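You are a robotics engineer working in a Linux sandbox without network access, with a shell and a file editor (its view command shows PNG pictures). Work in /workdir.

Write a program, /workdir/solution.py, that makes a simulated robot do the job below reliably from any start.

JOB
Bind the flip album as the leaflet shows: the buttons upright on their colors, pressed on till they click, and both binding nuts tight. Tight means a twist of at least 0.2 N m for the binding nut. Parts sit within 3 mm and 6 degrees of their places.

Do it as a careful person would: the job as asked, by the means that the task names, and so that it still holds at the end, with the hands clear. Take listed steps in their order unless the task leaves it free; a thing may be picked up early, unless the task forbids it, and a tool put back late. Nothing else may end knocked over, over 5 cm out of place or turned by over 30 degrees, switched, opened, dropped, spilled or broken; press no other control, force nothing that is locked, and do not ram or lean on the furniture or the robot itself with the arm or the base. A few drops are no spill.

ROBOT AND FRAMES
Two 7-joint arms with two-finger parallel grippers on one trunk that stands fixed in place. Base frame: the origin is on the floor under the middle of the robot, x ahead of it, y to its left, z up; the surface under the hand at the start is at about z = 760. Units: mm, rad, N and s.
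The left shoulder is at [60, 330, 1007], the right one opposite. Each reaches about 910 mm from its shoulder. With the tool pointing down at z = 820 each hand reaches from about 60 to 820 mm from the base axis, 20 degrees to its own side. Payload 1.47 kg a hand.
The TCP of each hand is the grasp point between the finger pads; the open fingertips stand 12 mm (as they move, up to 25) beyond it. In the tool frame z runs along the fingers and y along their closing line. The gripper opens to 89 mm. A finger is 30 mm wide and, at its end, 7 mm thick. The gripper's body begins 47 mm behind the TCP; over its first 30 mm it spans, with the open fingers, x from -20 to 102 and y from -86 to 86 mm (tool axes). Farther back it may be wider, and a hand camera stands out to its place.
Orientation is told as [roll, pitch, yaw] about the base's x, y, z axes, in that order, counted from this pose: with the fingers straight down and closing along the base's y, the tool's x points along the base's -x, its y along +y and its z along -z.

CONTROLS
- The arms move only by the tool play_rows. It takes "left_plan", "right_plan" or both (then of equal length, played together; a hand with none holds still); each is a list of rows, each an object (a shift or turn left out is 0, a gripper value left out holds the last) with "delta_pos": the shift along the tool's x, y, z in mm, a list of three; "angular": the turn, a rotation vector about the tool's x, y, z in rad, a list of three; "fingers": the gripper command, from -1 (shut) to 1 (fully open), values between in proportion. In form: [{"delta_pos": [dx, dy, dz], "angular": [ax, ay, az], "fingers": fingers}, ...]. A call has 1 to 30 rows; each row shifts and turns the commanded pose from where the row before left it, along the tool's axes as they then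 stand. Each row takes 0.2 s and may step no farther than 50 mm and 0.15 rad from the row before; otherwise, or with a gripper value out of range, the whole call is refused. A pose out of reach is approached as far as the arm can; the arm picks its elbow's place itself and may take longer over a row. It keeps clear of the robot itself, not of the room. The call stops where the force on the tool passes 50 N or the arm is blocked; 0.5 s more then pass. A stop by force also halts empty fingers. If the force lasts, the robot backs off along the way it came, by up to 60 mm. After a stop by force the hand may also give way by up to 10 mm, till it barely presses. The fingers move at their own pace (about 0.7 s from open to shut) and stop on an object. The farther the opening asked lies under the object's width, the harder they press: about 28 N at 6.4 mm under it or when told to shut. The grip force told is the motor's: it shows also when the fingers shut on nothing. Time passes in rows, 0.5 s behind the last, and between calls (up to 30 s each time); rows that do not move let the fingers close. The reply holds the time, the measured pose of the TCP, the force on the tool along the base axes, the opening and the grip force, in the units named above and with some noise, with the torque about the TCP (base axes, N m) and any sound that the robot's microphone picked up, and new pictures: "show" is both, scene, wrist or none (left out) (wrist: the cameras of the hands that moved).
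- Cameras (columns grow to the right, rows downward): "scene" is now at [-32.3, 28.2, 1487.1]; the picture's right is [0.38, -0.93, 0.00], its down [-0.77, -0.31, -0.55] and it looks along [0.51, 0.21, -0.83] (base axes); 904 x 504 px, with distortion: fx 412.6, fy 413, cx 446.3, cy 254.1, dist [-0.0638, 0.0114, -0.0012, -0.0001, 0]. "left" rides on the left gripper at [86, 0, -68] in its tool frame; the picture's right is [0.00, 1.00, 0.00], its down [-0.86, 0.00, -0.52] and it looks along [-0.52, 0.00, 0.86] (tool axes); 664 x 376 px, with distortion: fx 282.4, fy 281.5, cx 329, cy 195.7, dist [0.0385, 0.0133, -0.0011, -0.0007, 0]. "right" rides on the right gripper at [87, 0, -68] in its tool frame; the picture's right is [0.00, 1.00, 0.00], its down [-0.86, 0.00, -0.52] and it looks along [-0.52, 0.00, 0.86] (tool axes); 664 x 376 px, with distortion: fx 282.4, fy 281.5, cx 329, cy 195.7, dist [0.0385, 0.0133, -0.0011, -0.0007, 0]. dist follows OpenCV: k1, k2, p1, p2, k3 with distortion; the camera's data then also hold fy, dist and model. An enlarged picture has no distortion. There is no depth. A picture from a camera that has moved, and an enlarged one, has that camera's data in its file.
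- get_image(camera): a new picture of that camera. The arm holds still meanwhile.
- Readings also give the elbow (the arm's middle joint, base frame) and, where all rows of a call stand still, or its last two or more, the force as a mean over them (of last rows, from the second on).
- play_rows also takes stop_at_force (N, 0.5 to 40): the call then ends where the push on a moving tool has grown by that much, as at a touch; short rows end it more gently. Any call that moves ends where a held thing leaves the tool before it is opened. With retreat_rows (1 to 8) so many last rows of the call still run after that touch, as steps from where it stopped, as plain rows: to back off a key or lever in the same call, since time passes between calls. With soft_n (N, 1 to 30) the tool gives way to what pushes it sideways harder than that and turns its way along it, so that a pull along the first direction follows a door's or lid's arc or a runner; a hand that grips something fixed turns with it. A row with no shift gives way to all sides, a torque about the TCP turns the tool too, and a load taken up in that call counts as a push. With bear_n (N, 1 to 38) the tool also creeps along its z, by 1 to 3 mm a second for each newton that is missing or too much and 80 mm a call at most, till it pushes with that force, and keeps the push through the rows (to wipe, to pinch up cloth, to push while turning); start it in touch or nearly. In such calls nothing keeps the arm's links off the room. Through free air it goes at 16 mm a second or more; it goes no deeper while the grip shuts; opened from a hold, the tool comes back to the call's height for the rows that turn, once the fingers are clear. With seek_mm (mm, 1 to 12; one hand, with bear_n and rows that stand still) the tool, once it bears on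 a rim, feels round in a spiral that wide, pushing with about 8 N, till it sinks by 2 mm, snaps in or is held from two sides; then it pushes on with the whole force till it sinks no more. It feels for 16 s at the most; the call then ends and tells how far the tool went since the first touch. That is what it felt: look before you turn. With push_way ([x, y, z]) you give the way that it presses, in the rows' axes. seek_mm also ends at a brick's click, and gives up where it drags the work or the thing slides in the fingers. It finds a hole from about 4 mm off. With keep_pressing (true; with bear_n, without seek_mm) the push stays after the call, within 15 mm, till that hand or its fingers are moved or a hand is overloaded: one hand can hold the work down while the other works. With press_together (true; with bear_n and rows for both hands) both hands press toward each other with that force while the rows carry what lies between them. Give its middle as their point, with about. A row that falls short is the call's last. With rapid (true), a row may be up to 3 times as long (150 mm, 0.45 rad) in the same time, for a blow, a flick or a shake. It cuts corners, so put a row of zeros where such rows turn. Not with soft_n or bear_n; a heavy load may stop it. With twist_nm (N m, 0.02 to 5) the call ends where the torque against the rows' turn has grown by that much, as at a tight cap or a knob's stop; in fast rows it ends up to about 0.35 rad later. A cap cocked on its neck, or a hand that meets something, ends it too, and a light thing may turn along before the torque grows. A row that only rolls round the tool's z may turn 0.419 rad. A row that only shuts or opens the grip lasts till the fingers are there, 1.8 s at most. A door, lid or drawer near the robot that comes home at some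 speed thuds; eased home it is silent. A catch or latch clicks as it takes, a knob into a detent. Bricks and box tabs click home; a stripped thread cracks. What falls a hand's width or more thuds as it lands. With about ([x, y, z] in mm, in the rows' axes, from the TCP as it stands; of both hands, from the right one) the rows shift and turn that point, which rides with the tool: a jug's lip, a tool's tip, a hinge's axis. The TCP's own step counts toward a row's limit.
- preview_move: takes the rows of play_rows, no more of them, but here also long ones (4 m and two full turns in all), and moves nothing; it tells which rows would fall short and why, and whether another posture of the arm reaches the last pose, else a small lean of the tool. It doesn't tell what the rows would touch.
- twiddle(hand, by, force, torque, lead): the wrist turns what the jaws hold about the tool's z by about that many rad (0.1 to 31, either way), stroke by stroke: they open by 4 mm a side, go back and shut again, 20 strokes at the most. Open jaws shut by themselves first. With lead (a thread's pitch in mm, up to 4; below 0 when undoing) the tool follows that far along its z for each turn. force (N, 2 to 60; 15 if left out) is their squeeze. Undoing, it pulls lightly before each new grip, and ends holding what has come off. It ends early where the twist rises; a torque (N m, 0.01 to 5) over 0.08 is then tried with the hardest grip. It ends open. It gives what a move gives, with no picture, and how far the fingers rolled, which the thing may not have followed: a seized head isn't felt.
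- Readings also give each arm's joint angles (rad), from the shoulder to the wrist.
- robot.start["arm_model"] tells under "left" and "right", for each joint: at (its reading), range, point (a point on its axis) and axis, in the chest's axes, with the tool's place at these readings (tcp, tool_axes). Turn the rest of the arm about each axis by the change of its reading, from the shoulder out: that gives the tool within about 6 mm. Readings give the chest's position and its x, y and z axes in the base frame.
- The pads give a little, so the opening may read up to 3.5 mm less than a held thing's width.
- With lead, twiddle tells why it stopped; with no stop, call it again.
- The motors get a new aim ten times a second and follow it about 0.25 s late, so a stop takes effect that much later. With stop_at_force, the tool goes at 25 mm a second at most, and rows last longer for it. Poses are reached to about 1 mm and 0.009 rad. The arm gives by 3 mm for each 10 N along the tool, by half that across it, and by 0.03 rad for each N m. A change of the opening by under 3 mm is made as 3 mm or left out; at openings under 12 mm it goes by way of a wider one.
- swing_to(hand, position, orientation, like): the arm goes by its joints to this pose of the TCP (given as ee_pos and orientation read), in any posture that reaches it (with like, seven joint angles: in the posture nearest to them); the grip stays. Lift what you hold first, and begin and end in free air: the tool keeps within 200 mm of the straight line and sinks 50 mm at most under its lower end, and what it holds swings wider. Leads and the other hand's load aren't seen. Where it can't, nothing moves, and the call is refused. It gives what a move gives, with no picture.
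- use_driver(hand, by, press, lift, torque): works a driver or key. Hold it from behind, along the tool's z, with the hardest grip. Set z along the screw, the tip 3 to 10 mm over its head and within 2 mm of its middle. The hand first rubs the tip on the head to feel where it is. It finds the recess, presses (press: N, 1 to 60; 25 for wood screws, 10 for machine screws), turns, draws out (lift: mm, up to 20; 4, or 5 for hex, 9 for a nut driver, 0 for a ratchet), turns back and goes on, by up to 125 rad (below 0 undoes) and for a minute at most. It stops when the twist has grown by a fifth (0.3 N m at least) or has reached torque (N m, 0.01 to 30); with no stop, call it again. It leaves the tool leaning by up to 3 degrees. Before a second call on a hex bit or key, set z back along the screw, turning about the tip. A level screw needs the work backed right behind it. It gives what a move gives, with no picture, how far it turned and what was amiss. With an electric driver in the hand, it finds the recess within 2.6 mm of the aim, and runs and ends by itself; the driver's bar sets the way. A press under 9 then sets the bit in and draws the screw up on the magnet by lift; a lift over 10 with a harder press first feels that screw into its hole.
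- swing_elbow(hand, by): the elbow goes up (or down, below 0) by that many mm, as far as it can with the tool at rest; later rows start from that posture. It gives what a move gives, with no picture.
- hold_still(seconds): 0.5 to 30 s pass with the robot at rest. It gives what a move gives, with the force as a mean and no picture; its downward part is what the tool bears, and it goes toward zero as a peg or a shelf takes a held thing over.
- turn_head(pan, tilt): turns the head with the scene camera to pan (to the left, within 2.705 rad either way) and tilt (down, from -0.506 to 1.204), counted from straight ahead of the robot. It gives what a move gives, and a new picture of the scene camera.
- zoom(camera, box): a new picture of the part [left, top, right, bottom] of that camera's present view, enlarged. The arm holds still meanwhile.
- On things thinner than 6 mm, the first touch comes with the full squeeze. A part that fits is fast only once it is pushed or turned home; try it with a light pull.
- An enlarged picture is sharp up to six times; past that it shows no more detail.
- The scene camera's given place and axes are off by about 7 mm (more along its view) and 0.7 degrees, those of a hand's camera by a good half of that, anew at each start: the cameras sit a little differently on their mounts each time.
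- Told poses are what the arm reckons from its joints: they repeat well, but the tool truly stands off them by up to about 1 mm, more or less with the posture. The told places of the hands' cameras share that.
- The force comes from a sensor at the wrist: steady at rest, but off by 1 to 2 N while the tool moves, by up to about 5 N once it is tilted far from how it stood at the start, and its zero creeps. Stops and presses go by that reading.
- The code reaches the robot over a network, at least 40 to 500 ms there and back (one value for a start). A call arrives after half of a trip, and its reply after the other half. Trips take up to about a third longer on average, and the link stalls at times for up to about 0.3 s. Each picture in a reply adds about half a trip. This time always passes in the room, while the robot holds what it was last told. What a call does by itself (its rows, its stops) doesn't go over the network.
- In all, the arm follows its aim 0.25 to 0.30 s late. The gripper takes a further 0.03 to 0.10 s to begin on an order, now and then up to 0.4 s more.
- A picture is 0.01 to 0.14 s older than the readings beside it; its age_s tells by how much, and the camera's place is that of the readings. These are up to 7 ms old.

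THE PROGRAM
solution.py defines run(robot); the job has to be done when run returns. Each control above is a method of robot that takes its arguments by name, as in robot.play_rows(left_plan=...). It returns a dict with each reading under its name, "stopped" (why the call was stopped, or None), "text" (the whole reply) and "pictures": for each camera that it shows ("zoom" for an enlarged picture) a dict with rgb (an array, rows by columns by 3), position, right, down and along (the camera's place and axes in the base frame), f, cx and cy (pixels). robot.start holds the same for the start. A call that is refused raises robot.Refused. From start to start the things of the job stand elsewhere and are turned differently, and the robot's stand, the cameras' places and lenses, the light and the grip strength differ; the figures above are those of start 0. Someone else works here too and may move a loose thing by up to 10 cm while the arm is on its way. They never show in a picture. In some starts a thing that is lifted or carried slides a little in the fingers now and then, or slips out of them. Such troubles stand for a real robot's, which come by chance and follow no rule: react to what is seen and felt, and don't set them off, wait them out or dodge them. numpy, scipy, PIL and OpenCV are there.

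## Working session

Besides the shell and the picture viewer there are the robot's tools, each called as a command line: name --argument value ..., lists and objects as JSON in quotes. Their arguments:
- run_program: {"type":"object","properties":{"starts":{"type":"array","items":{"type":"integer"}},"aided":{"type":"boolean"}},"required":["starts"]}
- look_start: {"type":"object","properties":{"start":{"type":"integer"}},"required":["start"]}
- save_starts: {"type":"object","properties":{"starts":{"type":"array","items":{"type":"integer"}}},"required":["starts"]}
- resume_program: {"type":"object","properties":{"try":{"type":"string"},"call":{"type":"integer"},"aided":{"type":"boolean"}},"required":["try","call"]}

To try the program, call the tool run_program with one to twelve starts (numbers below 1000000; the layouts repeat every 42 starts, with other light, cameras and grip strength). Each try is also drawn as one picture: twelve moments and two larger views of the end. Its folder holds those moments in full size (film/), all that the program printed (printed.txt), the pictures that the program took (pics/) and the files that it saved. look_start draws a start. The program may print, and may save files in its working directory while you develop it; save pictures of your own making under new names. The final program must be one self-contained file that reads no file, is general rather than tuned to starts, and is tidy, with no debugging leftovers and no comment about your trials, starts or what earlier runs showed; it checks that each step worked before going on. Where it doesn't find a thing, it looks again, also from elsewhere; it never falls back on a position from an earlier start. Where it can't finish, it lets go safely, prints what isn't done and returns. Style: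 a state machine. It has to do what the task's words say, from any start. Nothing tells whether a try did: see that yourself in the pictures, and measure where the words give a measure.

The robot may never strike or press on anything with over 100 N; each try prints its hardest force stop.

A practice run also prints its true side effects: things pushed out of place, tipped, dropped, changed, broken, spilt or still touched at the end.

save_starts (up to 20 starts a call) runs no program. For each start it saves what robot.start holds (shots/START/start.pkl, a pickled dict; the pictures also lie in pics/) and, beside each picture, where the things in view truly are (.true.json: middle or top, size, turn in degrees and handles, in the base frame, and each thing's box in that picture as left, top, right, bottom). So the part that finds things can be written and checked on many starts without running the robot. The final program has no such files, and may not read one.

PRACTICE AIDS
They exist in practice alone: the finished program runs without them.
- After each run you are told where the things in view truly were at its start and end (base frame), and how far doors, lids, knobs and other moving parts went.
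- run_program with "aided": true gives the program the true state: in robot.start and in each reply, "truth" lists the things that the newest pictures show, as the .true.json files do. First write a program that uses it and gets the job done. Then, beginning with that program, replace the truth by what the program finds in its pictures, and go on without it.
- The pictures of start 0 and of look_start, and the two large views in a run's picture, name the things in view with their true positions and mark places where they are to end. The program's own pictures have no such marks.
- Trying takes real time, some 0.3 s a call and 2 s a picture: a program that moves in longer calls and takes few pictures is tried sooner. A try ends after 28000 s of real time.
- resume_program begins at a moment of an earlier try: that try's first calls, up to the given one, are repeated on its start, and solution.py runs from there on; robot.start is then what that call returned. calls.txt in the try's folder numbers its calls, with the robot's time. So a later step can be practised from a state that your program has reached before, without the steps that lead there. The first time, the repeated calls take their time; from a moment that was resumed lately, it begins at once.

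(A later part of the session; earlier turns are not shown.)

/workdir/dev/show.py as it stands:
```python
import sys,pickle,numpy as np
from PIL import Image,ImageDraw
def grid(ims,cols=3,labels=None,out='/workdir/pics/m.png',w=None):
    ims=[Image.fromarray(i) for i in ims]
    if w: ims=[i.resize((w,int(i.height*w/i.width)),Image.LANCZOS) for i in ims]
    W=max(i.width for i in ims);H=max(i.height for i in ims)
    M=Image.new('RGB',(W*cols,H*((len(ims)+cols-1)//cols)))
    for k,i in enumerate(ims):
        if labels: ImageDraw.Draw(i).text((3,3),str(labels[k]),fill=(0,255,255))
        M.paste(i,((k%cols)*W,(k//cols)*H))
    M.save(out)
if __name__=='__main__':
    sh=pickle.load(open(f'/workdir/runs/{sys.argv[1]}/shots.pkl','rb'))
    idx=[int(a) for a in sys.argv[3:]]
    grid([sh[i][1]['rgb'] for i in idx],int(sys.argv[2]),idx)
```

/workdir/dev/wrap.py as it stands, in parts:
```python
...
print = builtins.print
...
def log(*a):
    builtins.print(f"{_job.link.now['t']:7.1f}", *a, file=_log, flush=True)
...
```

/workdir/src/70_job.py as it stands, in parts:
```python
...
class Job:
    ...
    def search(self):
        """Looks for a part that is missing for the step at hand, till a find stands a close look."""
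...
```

```bash
cd /workdir; sed -n 251,540p src/70_job*; cat dev/wrap.py; cat dev/exp_drop.py
```

```text
    def swivel(self):
        """Turns a button upright on its peg, in strokes that are short enough for the gap between its neighbours."""
        hand, seat, width = self.hand, self.bench.seat(), 2 * Button.radius
        strokes = int(abs(self.skew) / 0.4) + 1
        tool = self.across_album(seat.pose[:3, 3] + UP * (fingertip(width) - 7))
        first, last = (tool_at(tool[:3, 3], heading(tool) + share * self.skew / strokes) for share in (0.5, -0.5))
        hand.travel(raised(first, 20), self.bench.relief(plus=[seat]), width + 2 * RELEASE)
        if hand.approach(first, UP, (10, 0)) > 2.5:
            raise Setback('the fingers do not get round the button')
        for _ in range(strokes):
            hand.go(first)
            hand.grip(width - SQUEEZE)
            hand.go(last)
            hand.grip(width + RELEASE)
        self.withdraw()
        return self.check

    def start_nut(self):
        """Turns the nut about its post as far as the wrist goes, so that the thread takes it."""
        hand = self.hand
        hand.play(screwing(hand.aim, hand.carried.pose[:3, 3], hand.present_roll() + MAX_ROLL - 0.5, 0.14))
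        hand.release()
        return self.tighten

    def tighten(self):
        """Runs the nut down with the fingertips, then turns it with the hardest grip till the twist is enough."""
        hand, seat, width = self.hand, self.bench.seat().pose, 2 * NUT.radius
        tool = tool_at(seat[:3, 3] + UP * (fingertip(width) - 5), hand.bearing(hand.pose) - np.pi)
        hand.travel(raised(tool, 25), self.bench.relief(plus=[Part(NUT, raised(seat, 7))]), width + 12)
        if hand.approach(tool, UP, (0,)) > 3:
            raise Setback('the fingers do not get round the nut')
        for _ in range(3):
            hand.twiddle(NUT_RUN)
            hand.grip(width + 12)
            hand.go(tool)
            self.fast = hand.wrench(seat[:3, 3], width) >= LEAST_TWIST
            hand.grip(width + 12)
            if self.fast:
                break
            hand.go(tool)
        self.withdraw()
        return self.check

    def let_go(self):
        self.hand.release()
        self.withdraw()
        return self.check

    def check(self):
        """Looks whether the part sits in its place, and helps it there if it is on its way."""
        bench, kind = self.bench, self.bench.seat().kind
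        _, rest = kind.heights(STEPS[bench.done].seat)
        score, miss = self.seating(rest)
        started = score >= kind.least_score - 0.15 and np.hypot(*miss[:2, 3]) < 4
        if started and kind.seated(miss) and (self.fast or not rest):
            self.skew = yaw_of(miss)
            if kind in BUTTONS and score >= kind.least_score and abs(self.skew) > MOST_SKEW:
                self.relays += 1
                return self.swivel if self.relays <= MAX_RELAYS else self.give_up
            bench.done, bench.clutter, bench.wall = bench.done + 1, [], WALL_X
            self.begin_step()
            return self.choose
        if self.helps < 2 and (started or not (rest or self.helps)):
            self.helps += 1
            return self.tighten if kind is NUT else self.push
        if not (started and kind is NUT):
            self.placing, self.fast, self.helps, self.last_seen = False, False, 0, bench.seat()
        raise Setback(f'the {kind.name} is not in its place')

    def search(self):
        """Looks for a part that is missing for the step at hand, till a find stands a close look."""
        bench, false = self.bench, []
        for sighting in self.finds(false):
            part = settled(sighting, bench.relief(), 4)
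            if self.examine(part, heading(self.hand.pose)):
                bench.loose.append(part)
                return self.choose
            false.append(part)
        bench.wall = WALL_X + WALL_GAPS
        self.setbacks += 3
        raise Setback(f'the {bench.seat().kind.name} is nowhere to be seen')

    def recover(self):
        """Lifts the hand clear and takes the job up again."""
        if self.bench is None:
            return self.survey
        hand = self.hand
        if hand.lost:
            self.last_seen, hand.lost = hand.lost, None
        self.withdraw()
        if hand.wound:
            self.park()
        if hand.load:
            self.placing = False
            return self.carry if self.plan and self.setbacks % 4 else self.unload
        if not self.bench.registered:
            return self.register
        return self.check if self.placing else self.search if self.last_seen else self.choose

    def give_up(self):
        """Sets down what the hand holds, if need be right where it is, and tells what is left undone."""
        hand = self.hand
        with suppress(Setback):
            for state in (self.withdraw, self.unload, self.carry, self.set_down) if hand.load else ():
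                state()
        with suppress(Setback):
            if hand.load:
                hand.approach(raised(hand.aim, TABLE_Z - hand.pose[2, 3]), UP, (0,))
                hand.release()
            if self.bench:
                self.withdraw()
                self.park()
        print('Not done:', ', '.join(step.kind.name for step in STEPS[self.bench.done if self.bench else 0:]))

    def finish(self):
        with suppress(Setback):
            self.park()
        print('The album is bound.')

    # ------------------------------------------------------------ what the states share

    def begin_step(self):
        self.setbacks = self.misses = self.helps = self.relays = 0
        self.shunned = []       # closing lines along which a grasp has failed
        self.placing = False    # whether the part may be in the album by now
        self.fast = False       # whether the button has been pressed on, or the nut turned tight
        self.skew = 0.0         # how far the part has shown to be turned in its place
        self.last_seen = None   # a part that has gone missing, as it was last seen

    def plans(self, parts):
        """Plans for these parts, the simplest first; the last resorts are to move a neighbour out of the
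        way, and to drag the part, which comes first once several grasps have failed."""
        planners = [Planner(self.bench, self.hands, self.shunned, part) for part in parts]
        part = parts[0]
        if len(self.shunned) > 2:
            yield planners[0].drag()
        for makeshift in (False, True):
            yield from (planner.direct(planner.part.pose, makeshift) for planner in planners)
            yield from (planner.relay(planner.grasps(planner.part.pose, makeshift)) for planner in planners)
        if part.seen_by:
            if not any(planners[0].grasps(part.pose, False)):
                yield from self.clearings(part, lambda planner: any(planner.grasps(part.pose, False)))
            yield planners[0].drag()
            yield from self.clearings(part, Planner.drag)

    def clearings(self, part, gets_on):
        """Plans that move a neighbour of a part away, if a planner gets on without it, or without all the nearest."""
        near = sorted(set(self.bench.loose) - {part}, key=lambda other: apart(part.pose, other.pose))[:3]
        for group in (*([other] for other in near), near):
            for other in group if gets_on(Planner(self.bench, self.hands, [], part, group)) else ():
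                planner = Planner(self.bench, self.hands, self.shunned, other)
                yield planner.relay(planner.grasps(other.pose, False), onward=False, far_from=[part])

    def across_album(self, place):
        """The tool's pose at this place, with the fingers closing across the row of buttons."""
        tools = [tool_at(place, yaw_of(self.bench.album) + turn) for turn in ACROSS]
        return min(tools, key=lambda tool: abs(self.hand.roll(tool)) + 9 * (not self.hand.reaches(tool)))

    def press_down(self):
        """Presses straight down till something clicks or the push is as hard as a button can need."""
        hand, lowest = self.hand, self.bench.seat().pose[2, 3] + fingertip(self.hand.opening) - 12
        self.link.heard = ''
        for _ in range(4):
            hard = hand.go(raised(hand.aim, -8), 0.8, stop_at_force=PRESS - hand.push) or hand.push > PRESS - 5
            self.fast = 'snap' in self.link.heard or (hard and self.helps > 0)
            if hard or self.fast or hand.pose[2, 3] < lowest:
                break
        hand.ease()

    def examine(self, part, first_heading):
        """Measures a loose part from near by. Returns whether it is there, and not one that is known already."""
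        bench = self.bench
        twins = [other for other in bench.bound() + bench.loose if other.kind is part.kind and other is not part]
        with suppress(OutOfSight):
            for turn in (0, np.pi / 2):
                view = self.inspect(part, 22, first_heading + turn)
                sighting = measure_loose(view, part, 12)
                if sighting.score >= part.kind.least_score and not any(same_place(sighting.part, twin) for twin in twins):
                    bench.update(part, sighting)
                    bench.clutter.append(find_clutter(view, bench, part))
                    part.seen_by.append(self.hand)
                    return True
        return False

    def seating(self, highest):
        """How clearly the step's part shows in its place or up to so far over it, and its pose counted from that
        place. Unless it clearly sits well, it is looked at from three sides."""
        fits = []
        for turn in (0, np.pi / 2, -np.pi / 2):
            view = self.inspect(self.bench.seat(), 12, heading(self.hand.pose) + turn)
            seat = self.bench.seat()
            higher = [raised(seat.pose, height) for height in span(0, highest, 3.5)[1:]]
            score, seen, _ = measure(view, seat, 4, seat.kind.yaws(np.pi if seat.kind.round else 0.05), higher)
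            fits.append((score, np.linalg.inv(seat.pose) @ seen.pose))
            if score >= seat.kind.least_score and seat.kind.seated(fits[-1][1]):
                return fits[-1]
        return max(fits, key=lambda fit: fit[0])

    def forget(self, part):
        """Has a part searched for anew."""
        self.last_seen = part
        self.bench.loose.remove(part)

    def withdraw(self):
        """Lifts the hand straight up till it and its load are over everything near."""
        hand = self.hand
        room = self.bench.relief().room(moved(hand.pose, hand.body()), 8)
        if room < 2 * CLEARANCE:
            hand.go(raised(hand.aim, min(2 * CLEARANCE - room, 70)), 8.0)

    def park(self):
        hand = self.hand
        if hand.wound or apart(hand.pose, hand.rest_pose()) > 20:
            with suppress(Setback):
                hand.travel(hand.rest_pose(), self.bench.relief())
            hand.straighten()

    def employ(self, hand):
        """Puts a hand to work while the other one rests."""
        if hand is not self.hand:
            self.park()
            self.hands.reverse()
            self.bench.album = levelled(self.bench.album, ALBUM_Z)  # each arm reckons heights a little differently
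        if not hand.calibrated:
            place = moved(self.bench.board, (-30, np.clip(hand.shoulder[1] - self.bench.board[1, 3], -250, 0), 130))
            hand.travel(tool_at(place, hand.side * np.pi / 2 + 0.2 * self.setbacks), self.bench.relief())
            hand.calibrate()

    def inspect(self, part, margin, first_heading, distance=110):
        """A view of a part from near by, with the hand at work if that gets there."""
        relief, target = self.bench.relief(without=[part]), np.array([*part.middle[:2], part.body[:, 2].max()])
        for hand in list(self.hands):
            tool = next(viewpoints(hand, relief, target, first_heading, distance), None)
            if tool is not None:
                self.employ(hand)
                hand.travel(tool, self.bench.relief(plus=[part]), LOOKING_OPENING)
                return hand.view_past(part.body[::7], margin)
        raise OutOfSight(f'no hand gets a view of the {part.kind.name}')

    def head_views(self):
        """Enlarged pictures along the board, and the board's pose as the head camera has it."""
        for turn in (None, (0.0, 0.95), (0.4, 0.95), (-0.4, 0.95)):
            reply = self.link.call('turn_head', pan=turn[0], tilt=turn[1]) if turn else self.link.call('get_image', camera='scene')
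            wide = View(reply['pictures']['scene'])
            board = find_board(wide)
            if board is not None:
                views = [View(self.link.zoom('scene', wide.camera, moved(board, lattice([-150, 160], [y - 150, y + 150], [0]))))
                         for y in TILES]
                return views, fit_board(views, board)
        raise Setback('the board is not in sight')

    def head_charts(self, views, board):
        relief = self.bench.relief(without=self.bench.loose)
        for view in views:
            view.camera = self.bench.board @ np.linalg.inv(board) @ view.camera
        return [Chart(view, relief, (0, y, CHART_HEIGHT), (relief.wall + 6, 175)) for view, y in zip(views, TILES)]

    def hand_charts(self, x, y, first_heading):
        """Charts of the ground round this place of the board, and of the album's top."""
        bench = self.bench
        margin, top = 70 if bench.seat().kind.round else 110, bench.top_sheet().pose[2, 3] - BOARD_Z
        view = self.inspect(Part(WASHER, bench.board @ level(x, y, 70)), margin, first_heading + np.pi * self.setbacks, 120)
        relief = bench.relief(without=bench.loose)
        return [Chart(view, relief, (x, y, CHART_HEIGHT), (170, 170)), Chart(view, relief, (0, 0, top + 6), (50, 80))]

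    def finds(self, false):
        """Sightings of what may be the missing part, other than the false ones: round the place where it was
        last seen, from the head, and all along the board."""
        bench, lost, self.last_seen = self.bench, self.last_seen, None
        wanted = Counter({bench.seat().kind: 2})

        def known():
            return bench.bound() + bench.loose + false

        for turn in ACROSS if lost else ():
            x, y, _ = moved(np.linalg.inv(bench.board), lost.middle)
            charts = self.hand_charts(np.clip(x, -60, 60), np.clip(y, -400, 400), turn)
            yield from sightings(charts, wanted, known())
            yield from () if lost.kind.round else find_fallen(charts[0].view, lost, known())
        self.park()
        yield from sightings(self.head_charts(*self.head_views()), wanted, known())
        for y in span(-360, 360, 120):
            yield from sightings(self.hand_charts(0, y, np.pi / 2), wanted, known())


def run(robot):
    Job(robot).run()


# ================================================================ development wrapper
import pickle, time, traceback, builtins
print = builtins.print
np.set_printoptions(precision=2, suppress=True, linewidth=220)
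_log = open('log.txt', 'w')
_job = None
_views = []
def log(*a):
    builtins.print(f"{_job.link.now['t']:7.1f}", *a, file=_log, flush=True)
def desc(T): return f'{T[:3,3]} yaw {np.degrees(yaw_of(T)):.1f} lean {np.round(np.degrees(lean_of(T)[:2]),1)}'
def truth_of(part):
    n = part.kind.name
    tt = [t for t in (_job.link.now.get('truth') or []) if t['name'].split()[0] == n.split()[0] or n in t['name']]
    if not tt: return ''
    c = part.middle + (part.pose[:3, 2] * 3 if 'page' in n else part.pose[:3, 2] * 2.2 if 'cover' in n else 0)
    t = min(tt, key=lambda t: np.linalg.norm(c - t['centre']))
    return f"| err {c - t['centre']} true yaw {t['yaw']} tilt {t['tilt']}"
def keep(tag, view, kind, T):
    _views.append(dict(tag=tag, t=_job.link.now['t'], jpg=cv2.imencode('.png', view.rgb)[1], camera=view.camera, f=view.f, centre=view.centre,
                       hidden=cv2.imencode('.png', view.hidden)[1], kind=kind, T=T, done=_job.bench.done, album=_job.bench.album, truth=_job.link.now.get('truth'), tool=_job.hand.pose, opening=_job.hand.opening))
_measure, _find_album, _sightings, _find_mark = measure, find_album, sightings, find_mark
_quiet = [False]
def measure(view, part, *a, **k):
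    s = _measure(view, part, *a, **k)
    if not _quiet[0]:
        d = np.linalg.inv(part.pose) @ s.part.pose
        log(f'   measure#{len(_views)}', part.kind.name, f'{s.score:.2f}', 'shift', s.part.pose[:3, 3] - part.pose[:3, 3], f'turn {np.degrees(turn_of(d))}', desc(s.part.pose), truth_of(s.part))
        keep('measure', view, part.kind.name, (part.pose, s.part.pose))
    return s
_measure_loose = measure_loose
def measure_loose(view, part, within):
    q, _quiet[0] = _quiet[0], True
    try: s = _measure_loose(view, part, within)
    finally: _quiet[0] = q
    if not q:
        log(f'   measure#{len(_views)}', part.kind.name, f'{s.score:.2f}', 'shift', s.part.middle - part.middle, f'tilt {np.degrees(tilt_of(s.part.pose)):.0f}', desc(s.part.pose), truth_of(s.part))
        keep('measure', view, part.kind.name, (part.pose, s.part.pose))
    return s
def find_mark(hand, outline, T, *within):
    global locate
    l0 = locate
    def l1(view, *a, **k):
        o = l0(view, *a, **k)
        log(f'   mark#{len(_views)} {o[1]:.2f} shift', o[0][:3, 3] - T[:3, 3]); keep('mark', view, outline.__name__, (T, o[0])); return o
    locate = l1
    try: return _find_mark(hand, outline, T, *within)
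    finally: locate = l0
def find_album(hand, bench, within):
    T = _find_album(hand, bench, within)
    log('   album shift', T[:3, 3] - bench.album[:3, 3], desc(T))
    return T
_refine = refine
def refine(views, outline, T, spread, reaches):
    o = _refine(views, outline, T, spread, reaches)
    if tuple(reaches) == (0.8, 0.5, 0.3):
        k = _job.hand.load.kind
        log(f'   holes#{len(_views)} {o[1]:.2f} shift', o[0][:3, 3] - T[:3, 3], 'turn', np.degrees(turn_of(np.linalg.inv(T) @ o[0])), truth_of(Part(k, o[0])))
        for v in views: keep('holes', v, k.name, (T, o[0]))
    return o
def sightings(charts, wanted, known):
    _quiet[0] = True
    try: out = _sightings(charts, wanted, known)
    finally: _quiet[0] = False
    log(f'   sightings#{len(_views)}', len(out), 'of', sum(wanted.values()), 'missing', [k.name for k in wanted - Counter(s.part.kind for s in out)])
    for s in out:
        if len(out) < 6 or s.part.kind.round: log('      ', s.part.kind.name, f'{s.score:.2f}', desc(np.linalg.inv(_job.bench.board) @ s.part.pose), f'tilt {np.degrees(tilt_of(s.part.pose)):.0f}')
    for c in charts: keep('chart', c.view, 'chart', (c.relief.board, c.frame))
    return out
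_find_fallen = find_fallen
def find_fallen(view, part, known):
    out = _find_fallen(view, part, known)
    for s in out: log(f'   fallen#{len(_views)}', part.kind.name, f'{s.score:.2f}', 'shift', s.part.middle - part.middle, desc(s.part.pose), truth_of(s.part))
    keep('fallen', view, part.kind.name, (part.pose, out[0].part.pose if out else part.pose))
    return out
def run(robot):
    global _job, print
    job = _job = Job(robot)
    call = job.link.call
    ncalls = [0]
    def logged(control, **k):
        r = call(control, **k); ncalls[0] += 1
        h = next((n for n in ('left', 'right') if n + '_plan' in k or k.get('hand') == n), None)
        if h:
            log(f'      c{ncalls[0]}', control[:4], h[0], len(k.get(h + '_plan', [])), k.get('stop_at_force', k.get('twist_nm', '')), np.array(r[h + '_ee_pos']), np.array(r[h + '_orientation']), 'F', np.array(r[h + '_ft_force']), 'w', r[h + '_gripper_width'], r[h + '_grasp_force'],
                r.get('heard') or '', f"q {np.round(r[h + '_joint angles'], 1)}" if len(k.get(h + '_plan', [])) > 10 or control == 'swing_elbow' else '', f"Tz {r[h + '_torque'][2]}" if job.bench and job.bench.done > 15 else '', r.get('fingers rolled', ''), (r['stopped'] or '')[:110])
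        return r
    job.link.call = logged
    def traced(name):
        f = getattr(job, name)
        def g():
            log(name.upper(), f'step {job.bench.done if job.bench else -1} (after call {ncalls[0]})')
            t0 = time.process_time()
            try: nxt = f()
            except Setback as e:
                log('!! SETBACK', e)
                if 'no way' in str(e):
                    b = job.bench; P = lambda ps: [(p.kind.name, p.pose) for p in ps]
                    pickle.dump(dict(board=b.board, album=b.album, done=b.done, wall=b.wall, loose=P(b.loose), risers=P(b.risers), part=P([job.last_seen]), now={k: v for k, v in job.link.now.items() if k != 'pictures'}), open(f"noway{int(job.link.now['t'])}.pkl", 'wb'))
                raise
            if name == 'choose' and job.plan and job.bench.done < 18:
                p = job.plan; g_ = p.grasp
                log('   plan', p.part.kind.name, g_.hand.name, p.way.upper(), 'gap', g_.gap, 'w', g_.width, 'G', desc(g_.tool @ DOWN), 'tool', desc(p.part.pose @ g_.tool @ DOWN), 'goal', desc(p.goal), f'cpu {time.process_time()-t0:.1f}')
            if name == 'calibrate': pass
            return nxt
        return g
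    for name in 'survey register choose look drag pick carry unload slide set_down align insert press push swivel start_nut tighten let_go check search recover give_up finish'.split():
        if hasattr(job, name): setattr(job, name, traced(name))
    print_ = print
    print = lambda *a: None if str(a[0]).startswith('Setback') else print_(*a)
    try: job.run()
    except Exception:
        log(traceback.format_exc()); print(traceback.format_exc()[-600:])
    log('END', job.bench and job.bench.done)
    pickle.dump(_views, open('views.pkl', 'wb'))

# ---- experiment: drop parts on the way
_carry = Job.carry
_dropped = set()
def carry_(self):
    hand, link = self.hand, self.link
    if not hasattr(self, 'rng'): self.rng = np.random.default_rng(int(abs(link.robot.start['left_ee_pos'][0] * 1000 + link.robot.start['right_ee_pos'][1] * 77)) + DROP_SEED)
    step = self.bench.done
    if step in _dropped: return _carry(self)
    _dropped.add(step)
    if self.rng.random() > (0.7 if step > 9 else DROP_P): return _carry(self)
    call = link.call
    def dropping(control, **k):
        rows = k.get(hand.name + '_plan')
        if rows:
            link.call = call
            n = int(self.rng.integers(len(rows)))
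            rows[n]['fingers'] = finger_command(hand.load.width + 12)
            k[hand.name + '_plan'] = rows[:n + 2]
            log('DROP', hand.load.kind.name, n, 'of', len(rows))
        return call(control, **k)
    link.call = dropping
    try: return _carry(self)
    finally: link.call = call
Job.carry = carry_
DROP_P, DROP_SEED = 0.45, 1
```

```bash
cd /workdir; ls runs | tail -12; cat dev/lg.sh; cat dev/sv.py; for s in 54:270:570 60:555:770 61:650:860; do IFS=: read a b c <<< "$s"; echo "=== $a"; dev/lg.sh 041_start$a $b $c 200 | grep -v ' c[0-9]* \|CHOOSE\|RECOVER' | head -40; done
```

```text
040_start50
040_start51
040_start53
040_start7
041_start45
041_start54
041_start55
041_start56
041_start57
041_start58
041_start60
041_start61
#!/bin/bash
# lg.sh run t0 t1 [width]
awk -v a=$2 -v b=$3 '$1>=a && $1<=b' /workdir/runs/$1/log.txt | sed 's/  */ /g; s/\[ /[/g; s/ \]/]/g; s/stopped in row \([0-9]*\) ([a-z]* hand): the force on the tool changed.*/TOUCH r\1/; s/ play / /; s/ (after call/ (c/' | cut -c1-${4:-190}
"""sv.py run ids... : draw kept views"""
from lib import *
KINDS={k.name:k for k in [BACK_COVER,*SHEETS,*BUTTONS,SPACER,WASHER,NUT]}
def views(run): return pickle.load(open(f'/workdir/runs/{run}/views.pkl','rb'))
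def mk(d):
    v=View.__new__(View); v.rgb=cv2.imdecode(d['jpg'],1); v.hidden=cv2.imdecode(d['hidden'],0); v.camera=d['camera']; v.f=d['f']; v.centre=d['centre']
    v.size=np.array(v.rgb.shape[1::-1]); v.tone=toned(v.rgb,1.0); return v
def bench_of(d):
    b=Bench(levelled(d['album'],BOARD_Z)); b.album=d['album']; b.done=d['done']; return b
def picture(d,T=None):
    v=mk(d); T=d['T'][1] if T is None else T
    if d['tag']=='mark': im=draw(v,T,lambda _,e:globals()[d['kind']](e))
    elif d['kind']=='chart': im=(255*(v.rgb/255.)**0.7).astype(np.uint8)
    else: im=draw(v,T,lambda _,e:(KINDS[d['kind']].shape if tilt_of(T)>0.7 and KINDS[d['kind']].topples else KINDS[d['kind']].outline)(e))
    im[(v.hidden>0)&(cv2.erode(v.hidden,np.ones((3,3)))==0)]=(255,0,255)
    return im
if __name__=='__main__':
    ims=[]
    for a in sys.argv[1:]:
        if '_' in a: V=views(a)
        else: ims.append(picture(V[int(a)]))
    grid(ims,2)
=== 54
 278.8 CARRY step 3 (c 132)
 278.8 DROP cream page 12 of 15
 282.4 !! SETBACK the cream page slipped out of the fingers
 282.4 SEARCH step 3 (c 133)
 288.1 sightings#38 0 of 2 missing ['cream page']
 288.1 fallen#40 cream page 0.75 shift [4.27 25.28 -76.23] [536.61 230.21 769.03] yaw -2.8 lean [-0.8 -30.8] | err [1.53 -5.77 -16.17] true yaw -93.0 tilt 37
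 302.2 measure#41 cream page 0.60 shift [-0.49 -2.61 4.13] tilt 31 [536.12 227.61 773.15] yaw -2.6 lean [-1.1 -31.] | err [1.04 -8.35 -12.05] true yaw -93.0 tilt 37
 311.0 measure#42 cream page 0.57 shift [1.66 5.32 10.65] tilt 30 [538.28 235.54 779.69] yaw -2.5 lean [-1.5 -29.9] | err [3.24 -0.4 -5.49] true yaw -93.0 tilt 37
 314.7 sightings#43 0 of 2 missing ['cream page']
 314.7 fallen#45 cream page 0.67 shift [2.82 39.63 -78.84] [535.22 244.43 766.44] yaw -3.7 lean [8. -26.5] | err [0.29 8.15 -18.7] true yaw -93.0 tilt 37
 328.3 measure#46 cream page 0.65 shift [0.72 -8.11 3.94] tilt 31 [535.89 236.47 770.36] yaw -2.6 lean [-2. -30.5] | err [0.82 0.54 -14.83] true yaw -93.0 tilt 37
 332.5 measure#47 cream page 0.47 shift [-8.91 -2.19 -6.36] tilt 29 [526.28 242.27 760.07] yaw -7.0 lean [5.9 -28.7] | err [-8.73 6.06 -25.1] true yaw -93.0 tilt 37
 339.1 sightings#48 0 of 2 missing ['cream page']
 352.5 sightings#52 0 of 2 missing ['cream page']
 356.6 sightings#54 0 of 2 missing ['cream page']
 360.8 sightings#56 0 of 2 missing ['cream page']
 364.6 sightings#58 0 of 2 missing ['cream page']
 369.5 sightings#60 0 of 2 missing ['cream page']
 373.8 sightings#62 0 of 2 missing ['cream page']
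 377.9 sightings#64 1 of 2 missing ['cream page']
 377.9 cream page 0.71 [14.22 57.29 33.89] yaw -2.2 lean [2.7 -1.3] tilt 3
 383.8 measure#66 cream page 0.43 shift [-0.59 -4.03 1.69] tilt 9 [589.59 234.59 801.57] yaw -3.3 lean [8.2 2.8] | err [55.69 -1.71 16.65] true yaw -93.0 tilt 37
 392.0 measure#67 cream page 0.39 shift [-2.21 1.4 0.99] tilt 10 [587.99 240. 800.86] yaw -1.1 lean [9.2 4.3] | err [54.15 3.66 15.93] true yaw -93.0 tilt 37
 392.0 !! SETBACK the cream page is nowhere to be seen
 392.0 plan cream page left BIND gap 12 w 58.0 G [0. 0. 15.89] yaw 90.0 lean [0. 0.] tool [627.51 501.4 792.69] yaw 90.1 lean [0. 0.] goal [576.06 179.65 796.53] yaw -0.1 lean [0. 0.] cpu 0.0
 392.0 SEARCH step 3 (c 173)
 399.4 sightings#68 0 of 2 missing ['cream page']
 413.9 sightings#72 0 of 2 missing ['cream page']
 418.9 sightings#74 0 of 2 missing ['cream page']
 422.8 sightings#76 0 of 2 missing ['cream page']
 426.5 sightings#78 0 of 2 missing ['cream page']
 430.9 sightings#80 0 of 2 missing ['cream page']
 435.4 sightings#82 0 of 2 missing ['cream page']
 439.6 sightings#84 1 of 2 missing ['cream page']
 439.6 cream page 0.72 [13.69 54.26 31.85] yaw -2.3 lean [2.3 -1.] tilt 3
 445.5 measure#86 cream page 0.42 shift [-0.49 -2.65 0.24] tilt 3 [589.14 233. 798.09] yaw -2.5 lean [1.4 2.7] | err [55.24 -3.05 13.19] true yaw -93.0 tilt 37
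 453.8 measure#87 cream page 0.35 shift [-0.71 5. -0.28] tilt 1 [588.89 240.66 797.57] yaw -2.5 lean [0.6 1.] | err [54.92 4.63 12.67] true yaw -93.0 tilt 37
 453.8 !! SETBACK the cream page is nowhere to be seen
 453.8 plan cream page left BIND gap 12 w 58.0 G [0. 0. 15.89] yaw 90.0 lean [0. 0.] tool [627.51 501.4 792.69] yaw 90.1 lean [0. 0.] goal [576.06 179.65 796.53] yaw -0.1 lean [0. 0.] cpu 0.0
 453.8 SEARCH step 3 (c 200)
=== 60
 562.9 CARRY step 7 (c 264)
 562.9 DROP orange page 11 of 14
 566.3 !! SETBACK the orange page slipped out of the fingers
 566.3 SEARCH step 7 (c 265)
 572.1 sightings#64 0 of 2 missing ['orange page']
 572.1 fallen#66 orange page 0.67 shift [49.01 -35.15 -63.43] [529.16 120.27 781.62] yaw -0.4 lean [-1. -14.3] | err [65.64 -84.69 -5.34] true yaw -80.0 tilt 44
 586.0 measure#67 orange page 0.56 shift [-8.55 4. 0.95] tilt 6 [520.8 124.35 782.59] yaw 0.4 lean [-6.2 -1.7] | err [57.74 -80.42 -4.32] true yaw -80.0 tilt 44
 588.8 measure#68 orange page 0.53 shift [-11.38 12.5 0.08] tilt 17 [517.74 132.8 781.69] yaw 1.0 lean [-2.6 -16.4] | err [54.15 -72.11 -5.29] true yaw -80.0 tilt 44
 592.6 sightings#69 0 of 2 missing ['orange page']
 592.6 fallen#71 orange page 0.71 shift [-15.65 53.54 -81.49] [464.22 208.92 763.44] yaw 11.9 lean [2. -33.8] | err [0.05 3.85 -23.82] true yaw -80.0 tilt 44
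 605.1 measure#72 orange page 0.47 shift [1.5 -2.73 5.22] tilt 37 [465.68 206.22 768.63] yaw 11.4 lean [-0.1 -36.6] | err [1.43 1.23 -18.68] true yaw -80.0 tilt 44
 609.6 measure#73 orange page 0.32 shift [-8.08 -10.68 -6.05] tilt 35 [456.12 198.24 757.37] yaw 8.0 lean [2. -35.4] | err [-8.1 -6.83 -29.92] true yaw -80.0 tilt 44
 615.7 sightings#74 0 of 2 missing ['orange page']
 628.5 sightings#78 0 of 2 missing ['orange page']
 631.9 sightings#80 0 of 2 missing ['orange page']
 635.1 sightings#82 0 of 2 missing ['orange page']
 638.4 sightings#84 0 of 2 missing ['orange page']
 641.8 sightings#86 0 of 2 missing ['orange page']
 645.3 sightings#88 0 of 2 missing ['orange page']
 648.6 sightings#90 0 of 2 missing ['orange page']
 648.6 !! SETBACK the orange page is nowhere to be seen
 648.6 plan orange page left BIND gap 12 w 58.0 G [0. 0. 15.89] yaw 90.0 lean [0. 0.] tool [473.29 449.59 792.69] yaw 89.9 lean [0. 0.] goal [524.21 131.3 812.] yaw 0.1 lean [0. 0.] cpu 0.0
 648.6 SEARCH step 7 (c 299)
 654.2 sightings#92 0 of 2 missing ['orange page']
 667.4 sightings#96 0 of 2 missing ['orange page']
 670.8 sightings#98 0 of 2 missing ['orange page']
 674.0 sightings#100 0 of 2 missing ['orange page']
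 677.3 sightings#102 0 of 2 missing ['orange page']
 680.5 sightings#104 0 of 2 missing ['orange page']
 684.0 sightings#106 0 of 2 missing ['orange page']
 687.4 sightings#108 0 of 2 missing ['orange page']
 687.4 !! SETBACK the orange page is nowhere to be seen
 687.4 plan orange page left BIND gap 12 w 58.0 G [0. 0. 15.89] yaw 90.0 lean [0. 0.] tool [473.29 449.59 792.69] yaw 89.9 lean [0. 0.] goal [524.21 131.3 812.] yaw 0.1 lean [0. 0.] cpu 0.0
 687.4 SEARCH step 7 (c 321)
 692.9 sightings#110 0 of 2 missing ['orange page']
 706.2 sightings#114 0 of 2 missing ['orange page']
 709.5 sightings#116 0 of 2 missing ['orange page']
 712.9 sightings#118 0 of 2 missing ['orange page']
 716.1 sightings#120 0 of 2 missing ['orange page']
 719.4 sightings#122 0 of 2 missing ['orange page']
=== 61
 656.5 CARRY step 9 (c 311)
 656.5 DROP front cover 8 of 10
 659.4 !! SETBACK the front cover slipped out of the fingers
 659.4 SEARCH step 9 (c 312)
 665.3 sightings#80 0 of 2 missing ['front cover']
 682.0 sightings#83 0 of 2 missing ['front cover']
 699.4 sightings#86 0 of 2 missing ['front cover']
 712.0 sightings#90 0 of 2 missing ['front cover']
 717.1 sightings#92 0 of 2 missing ['front cover']
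 720.5 sightings#94 0 of 2 missing ['front cover']
 724.0 sightings#96 0 of 2 missing ['front cover']
 727.5 sightings#98 0 of 2 missing ['front cover']
 730.8 sightings#100 0 of 2 missing ['front cover']
 734.2 sightings#102 0 of 2 missing ['front cover']
 734.2 !! SETBACK the front cover is nowhere to be seen
 734.2 plan front cover left BIND gap 12 w 58 G [0. 0. 15.09] yaw 90.0 lean [0. 0.] tool [578.06 345.46 792.69] yaw 90.0 lean [0. 0.] goal [526.08 181.1 820.37] yaw 0.0 lean [0. 0.] cpu 0.0
 734.2 SEARCH step 9 (c 338)
 739.8 sightings#104 0 of 2 missing ['front cover']
 753.9 sightings#108 0 of 2 missing ['front cover']
 759.0 sightings#110 0 of 2 missing ['front cover']
 762.3 sightings#112 0 of 2 missing ['front cover']
 765.9 sightings#114 0 of 2 missing ['front cover']
 769.3 sightings#116 0 of 2 missing ['front cover']
 772.8 sightings#118 0 of 2 missing ['front cover']
 776.1 sightings#120 0 of 2 missing ['front cover']
 776.1 !! SETBACK the front cover is nowhere to be seen
 776.1 plan front cover left BIND gap 12 w 58 G [0. 0. 15.09] yaw 90.0 lean [0. 0.] tool [578.06 345.46 792.69] yaw 90.0 lean [0. 0.] goal [526.08 181.1 820.37] yaw 0.0 lean [0. 0.] cpu 0.0
 776.1 SEARCH step 9 (c 360)
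 781.8 sightings#122 0 of 2 missing ['front cover']
 795.3 sightings#126 0 of 2 missing ['front cover']
 800.5 sightings#128 0 of 2 missing ['front cover']
 803.7 sightings#130 0 of 2 missing ['front cover']
 807.2 sightings#132 0 of 2 missing ['front cover']
 810.5 sightings#134 0 of 2 missing ['front cover']
 813.9 sightings#136 0 of 2 missing ['front cover']
 817.2 sightings#138 0 of 2 missing ['front cover']
 817.2 !! SETBACK the front cover is nowhere to be seen
 817.2 plan front cover left BIND gap 12 w 58 G [0. 0. 15.09] yaw 90.0 lean [0. 0.] tool [578.06 345.46 792.69] yaw 90.0 lean [0. 0.] goal [526.08 181.1 820.37] yaw 0.0 lean [0. 0.] cpu 0.0
 817.2 SEARCH step 9 (c 382)
 822.8 sightings#140 0 of 2 missing ['front cover']
```

```bash
cd /workdir/dev; export OMP_NUM_THREADS=1; python sv.py 041_start54 40 46 041_start60 71 72 041_start61 82 85; python -c "
from PIL import Image; print(Image.open('/workdir/pics/m.png').size)"
```

```text
(1328, 1131)
```

View /workdir/pics/m.png

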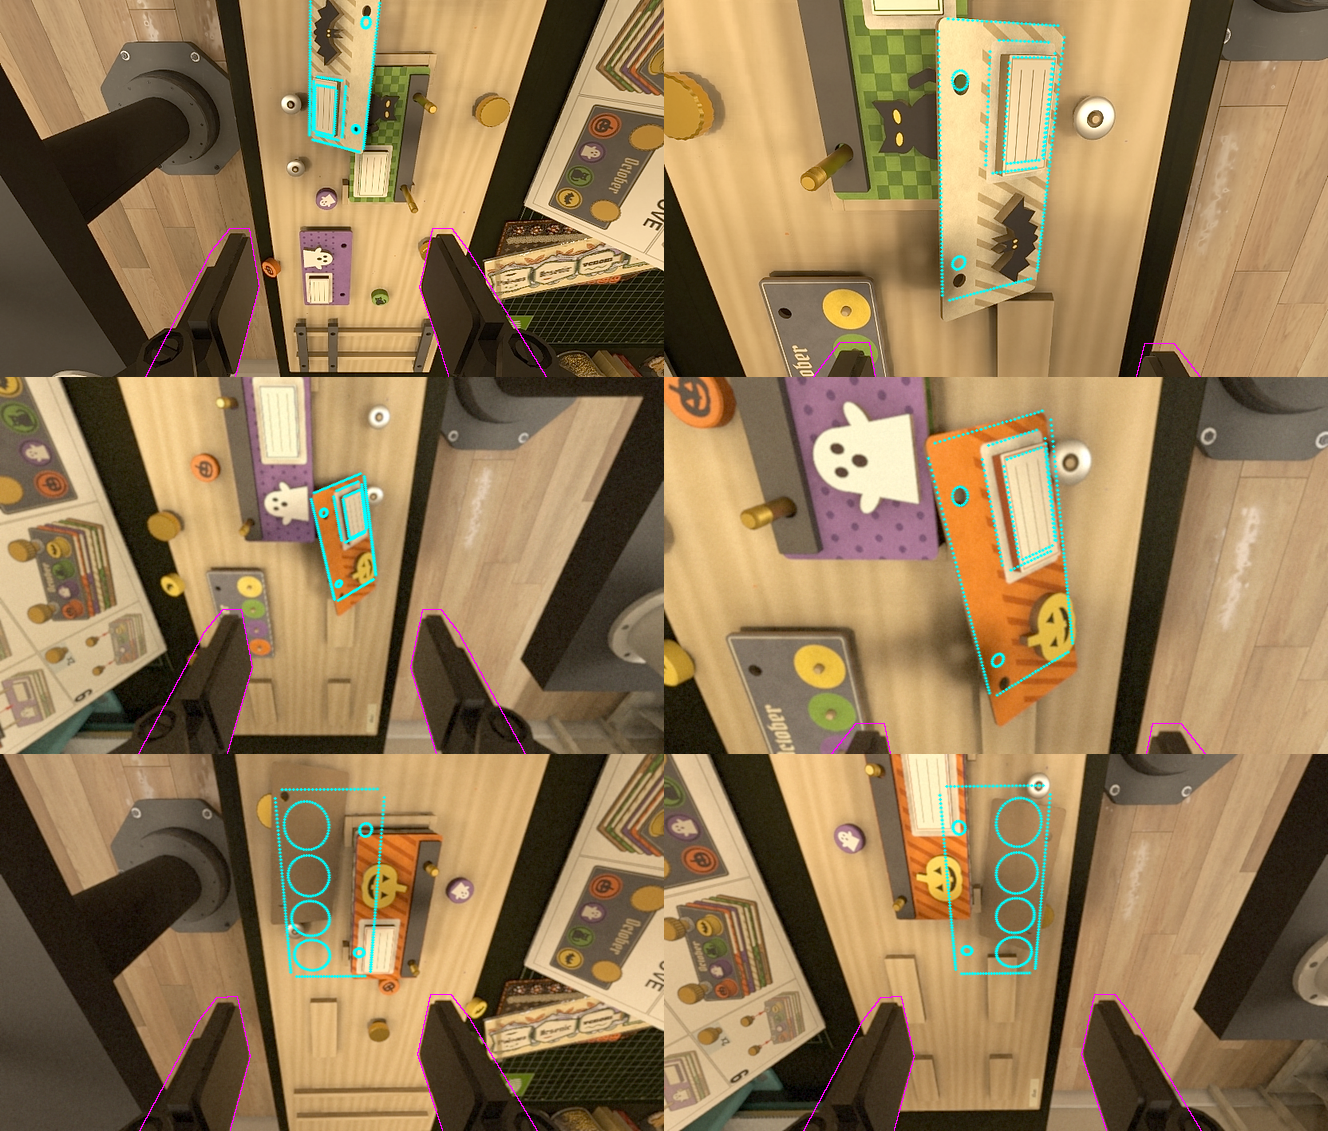

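```bash
cd /workdir; cat dev/drops.py; python dev/drops.py 2>&1 | tail -70; cat dev/lib.py | head -60
```

```text
"""list drops: run, kind, first chart id, hand pose at the drop"""
import sys,glob,re,os
def drops(runs):
    for r in runs:
        for d in sorted(glob.glob(f'/workdir/runs/{r}_start*')):
            L=open(d+'/log.txt').read().split('\n')
            for i,l in enumerate(L):
                m=re.search(r'SETBACK the (.*) slipped out',l)
                if not m: continue
                n=re.findall(r'\[([^\]]*)\]',L[i-1]); p=[float(v) for v in n[0].split()]; o=[float(v) for v in n[1].split()]
                for k in L[i+1:i+12]:
                    s=re.search(r'sightings#(\d+) (\d+)',k)
                    if s: yield os.path.basename(d),m[1],int(s[1]),p,o,int(s[2]); break
if __name__=='__main__':
    for d in drops(sys.argv[1:]): print(d)
import sys,pickle,glob,time; sys.path.insert(0,'/workdir/dev')
import numpy as np, cv2
from scipy.spatial.transform import Rotation
from scipy import ndimage
from show import grid
np.set_printoptions(precision=2,suppress=True,linewidth=200)
FAINTEST_EDGE=0.8; FAIR_EDGE=3.0; CLEAR_EDGE=5.0
for f in sorted(glob.glob('/workdir/src/[0-9]*.py')): exec(compile(open(f).read(),f,'exec'))
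def load(run,name='shots'): return pickle.load(open(f'/workdir/runs/{run}/{name}.pkl','rb'))
def draw(view,T,outline,im=None,col=(0,255,255),gam=0.7):
    im=(255*(view.rgb/255.)**gam).astype(np.uint8) if im is None else im
    P,_=outline(view,moved(np.linalg.inv(T),view.camera[:3,3]))
    for u,v in view.project(moved(T,P)):
        if abs(u)<1e4 and abs(v)<1e4: cv2.circle(im,(int(u*16),int(v*16)),14,col,-1,cv2.LINE_AA,4)
    return im
def desc(T): return f'{T[:3,3]} yaw {np.degrees(yaw_of(T)):.1f} lean {np.degrees(lean_of(T)[:2])}'
_t=np.arcsin(0.5175)
MOUNT0=pose((86.55,0,-67.5)); MOUNT0[:3,:3]=np.array([[0,1,0],[-np.cos(_t),0,-np.sin(_t)],[-np.sin(_t),0,np.cos(_t)]]).T
def gridded(v,T,half,res,step=10,gam=0.7):
    im=(255*(v.flattened(T,half,res)[0]/255.)**gam).astype(np.uint8)[::-1,::-1].copy(); ov=im.copy(); H,W=im.shape[:2]
    for x in range(-int(half[0]//step)*step,int(half[0])+1,step):
        r=int(round(H//2-x/res)); cv2.line(ov,(0,r),(W,r),(0,255,255),1); cv2.putText(im,str(x),(0,r),0,0.4,(255,255,255))
    for y in range(-int(half[1]//step)*step,int(half[1])+1,step):
        r=int(round(W//2-y/res)); cv2.line(ov,(r,0),(r,H),(0,255,255),1); cv2.putText(im,str(y),(r,12),0,0.4,(255,255,255))
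    return cv2.addWeighted(im,0.75,ov,0.25,0)
def C0():
    e=np.load('/workdir/dev/e0.npy'); M=MOUNT0.copy(); M[:3,3]=np.array([86.6,0,-67])+e[:3]+[0,0,1.25]; M[:3,:3]=cv2.Rodrigues(e[3:6])[0]@M[:3,:3]
    N=MOUNT0.copy(); N[:3,3]=[86.6,0,-67]
    return np.linalg.inv(N)@M
```

```bash
cd /workdir; ls runs | sed 's/_start.*//' | sort | uniq -c | tr '\n' ' '; echo; python - <<'E'
import glob,re,os
for d in sorted(glob.glob('/workdir/runs/0*_start*')):
    if not os.path.exists(d+'/log.txt'): continue
    L=open(d+'/log.txt').read().split('\n')
    for i,l in enumerate(L):
        m=re.search(r'SETBACK the (.*) (slipped out|has slid|does not show clearly in)',l)
        if not m: continue
        if any('DROP' in k for k in L[max(0,i-4):i]): continue
        st=[k for k in L[:i] if re.search(r'^ *[\d.]+ [A-Z_]+ step',k)][-1]
        print(os.path.basename(d), m[1], '|', m[2], '|', st.split()[1], '|', re.sub(' +',' ',L[i-1])[:150], '||', [re.sub(' +',' ',k)[:20] for k in L if 'END' in k])
E
```

```text
      1 002       1 003       1 004      10 005       1 006       1 007       4 008       1 009       1 010       1 011      12 012       2 013       1 014      12 015       1 016       1 017       3 018       1 019       1 020       1 021       1 022       1 023       3 024       3 025       3 026       4 027       3 028       1 029       1 030       1 031       1 032       8 033       8 034       4 035       1 036       1 037       8 038       8 039       8 040       8 041 
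018_start13 spacer | slipped out | PICK |  39.1 c24 play l 3 [ 537. -188.7 815. ] [0. 0.08 1.57] F [0.2 0. 0.3] w 7.2 0.1 stopped in row 3 (left hand): the held thing left the tool; the comman || [' 394.3 END 2']
018_start5 green page | slipped out | INSERT |  188.6 c119 play l 8 10.0 [623.4 79.5 820.7] [ 0.07 -0.01 1.54] F [ 0.5 -0.2 0.6] w 51.3 0.0 stopped in row 6 (left hand): the held thing left the too || [' 273.9 END 1']
024_start0 ghost button | slipped out | PICK |  479.8 c321 play l 3 [607.3 78.5 804.3] [0. 0. 0.18] F [ 0.7 -0.5 0.6] w 11.6 0.0  || [' 641.4 END 13']
026_start13 ghost button | slipped out | CARRY |  613.1 c354 play r 7 [634.2 -35.3 817.1] [ 0. -0. 2.1] F [0.1 0. 0.7] w 15.1 0.0 stopped in row 7 (right hand): the held thing left the tool; the comm || [' 824.9 END 15']
028_start7 green page | slipped out | INSERT |  101.3 c63 play r 5 [531.9 5.7 860.6] [0. 0. 1.57] F [-0.2 0. 0.3] w 50.7 0.1 stopped in row 1 (right hand): the held thing left the tool; the command || [' 937.0 END 16']
028_start7 purple page | slipped out | CARRY |  301.8 c181 play r 10 [527.6 -94.1 838.5] [0. 0. 1.57] F [ 0.1 -0.2 0.6] w 50.7 0.1 stopped in row 6 (right hand): the held thing left the tool; the c || [' 937.0 END 16']
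028_start7 bat button | slipped out | PICK |  722.4 c416 play r 2 [ 705.8 -105.6 804. ] [-0.14 -0.06 -0.23] F [-0.4 -0.4 0.1] w 14.8 0.1 stopped in row 2 (right hand): the held thing left the too || [' 937.0 END 16']
033_start13 nut | slipped out | CARRY |  846.3 c479 play l 30 [713.2 154.3 828.5] [-0.01 0. 0.86] F [ 0.3 -0.3 0.6] w 18.0 0.1 q [-2.5 -1. 2.5] Tz 0.01 stopped in row 6 (left hand): the held || [' 1405.6 END 17']
033_start13 nut | slipped out | CARRY |  1126.0 c582 play l 30 [653.7 53.5 859.3] [-0. 0. 2.65] F [ 0.4 -0.5 0.6] w 17.3 0.0 q [-2.2 -1. 2.2] Tz 0.01 stopped in row 21 (left hand): the held  || [' 1405.6 END 17']
034_start18 cream page | slipped out | CARRY |  192.3 c117 play l 14 [518.9 268.9 844.8] [-0.01 -0. 1.58] F [ 0.2 0.2 -0.2] w 50.4 0.0 q [ 0.7 0.2 -0.5] stopped in row 10 (left hand): the held thin || [' 1274.6 END 18']
038_start13 cat button | slipped out | CARRY |  786.2 c450 play l 9 [568.8 79.1 858.8] [-0. 0.08 2.24] F [ 0.4 -0.5 0.7] w 14.8 0.1 stopped in row 4 (left hand): the held thing left the tool; the c || [' 1556.3 END 18']
038_start13 nut | slipped out | CARRY |  1114.8 c660 play l 30 [715.9 153.2 825.1] [-0. -0. 0.65] F [ 0.3 -0.5 0.4] w 18.0 0.0 q [ 0.2 0.9 0.2 1.1 -0.2 1.1 -2.1] Tz 0.01 stopped in row 4 (le || [' 1556.3 END 18']
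038_start18 nut | slipped out | CARRY |  1028.1 c612 play l 30 [625.7 185.4 825.6] [0. 0. 0.79] F [0.4 0.1 0. ] w 17.3 0.0 q [-0.1 0.6 0.5 1.7 -0.3 0.9 -1.9] Tz -0.02 stopped in row 5 (left  || [' 1515.5 END 18']
038_start43 spacer | slipped out | CARRY |  430.7 c221 play l 17 [454.1 16.3 841.4] [0. 0. 1.57] F [-0.5 0. -0.5] w 6.8 0.1 q [ 0.2 0.3 0.5 2.1 -0.2 0.8 -0.8] stopped in row 9 (left hand): the  || [' 1723.4 END 18']
038_start43 nut | slipped out | CARRY |  1491.3 c685 play l 30 [514. 37.3 836.7] [0. 0. 1.71] F [ 0.6 -0.6 1.5] w 17.6 0.1 q [ 0.5 0.4 0.1 1.9 -0.1 0.8 -0.8] Tz -0.02 stopped in row 15 (left || [' 1723.4 END 18']
038_start7 spacer | slipped out | CARRY |  71.2 c36 play r 15 [628.9 -0.9 869.6] [-0. -0. 1.57] F [ 0. -0.2 0. ] w 7.6 0.1 q [ 0.7 0.8 -0.3 1.3 0.2 1.2 2. ] stopped in row 15 (right hand): the || [' 791.6 END 8']
039_start53 purple page | slipped out | CARRY |  274.7 c158 play l 10 [376. 191. 861.3] [-0. 0. 1.56] F [-0.3 -0.1 0.6] w 50.1 0.0 stopped in row 10 (left hand): the held thing left the tool; the co || [' 520.2 END 5']
040_start50 spacer | slipped out | CARRY |  544.9 c266 play l 17 [485.1 141.2 868.4] [-0. 0. 1.57] F [0.3 0.2 0.3] w 7.2 0.0 q [ 0.1 0.1 0.4 2.2 -0.1 0.8 -1.1] stopped in row 12 (left hand): th || [' 2064.6 END 18']
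040_start50 cat button | slipped out | CARRY |  939.9 c444 play l 28 [523.4 186.7 868.3] [0.04 0.01 1.95] F [0.3 0.4 0. ] w 14.4 0.0 q [-0.7 0.3 1. 2.1 -0.3 0.9 -0.7] stopped in row 10 (left hand): || [' 2064.6 END 18']
040_start53 spacer | slipped out | CARRY |  155.7 c86 play l 15 [478.6 81.5 853.1] [ 0. -0. 1.58] F [0. 0.1 0.3] w 7.5 0.0 q [ 0.3 0.2 0.3 2.1 -0.1 0.8 -1. ] stopped in row 11 (left hand): the  || [' 1687.1 END 15']
040_start53 spacer | slipped out | CARRY |  344.5 c195 play l 15 [496.6 50.4 849.1] [-0. 0. 1.57] F [-0.6 -0.1 0.2] w 7.5 0.0 q [ 0.2 0.3 0.4 2. -0.2 0.8 -0.9] stopped in row 9 (left hand): the || [' 1687.1 END 15']
040_start7 spacer | slipped out | CARRY |  541.6 c284 play r 13 [ 650.1 -164.7 842.5] [ 0. -0.01 1.57] F [-0.3 -0.7 -0.1] w 7.6 0.0 q [ 0.2 0.6 0. 1.6 -0. 1. 1.9] stopped in row 7 (right hand) || [' 1025.3 END 11']
041_start45 green page | slipped out | CARRY |  86.9 c51 play l 9 [378. 315.5 845.7] [ 0. -0. 1.58] F [ 0.4 0.3 -0.4] w 50.7 0.1 stopped in row 6 (left hand): the held thing left the tool; the comm || [' 1308.6 END 15']
041_start45 spacer | does not show clearly in | ALIGN |  555.4 measure#62 spacer 0.66 shift [-0.16 4.34 1.22] turn [-1.83 0.04 0.01] [483.05 257.49 851.46] yaw 0.6 lean [-1.4 -0.1] | err [ 0.05 0.42 -4.54]  || [' 1308.6 END 15']
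041_start58 cream page | slipped out | CARRY |  258.8 c131 play l 15 [527.8 247.8 839. ] [ 0. -0. 1.57] F [ 0.2 0.2 -0.6] w 50.0 0.0 q [ 0.3 0.2 -0.1 2.2 0. 0.7 -1.4] stopped in row 8 (left hand):  || [' 1297.1 END 15']
041_start58 cream page | does not show clearly in | ALIGN |  287.8 measure#32 cream page 0.56 shift [-0.23 0. -0.5 ] turn [-0.46 0.26 0.41] [486.14 102.04 845.52] yaw 0.6 lean [-0.7 0.5] | err [ 0.16 0.07 -0.38 || [' 1297.1 END 15']
041_start58 cat button | slipped out | CARRY |  836.4 c429 play r 30 [597.5 22.1 851. ] [-0.26 -0.25 2.62] F [0. 0.3 0.1] w 14.5 0.1 q [ 0.8 0.7 -0.5 1.5 0.8 1.1 0.6] stopped in row 30 (right hand) || [' 1297.1 END 15']
```

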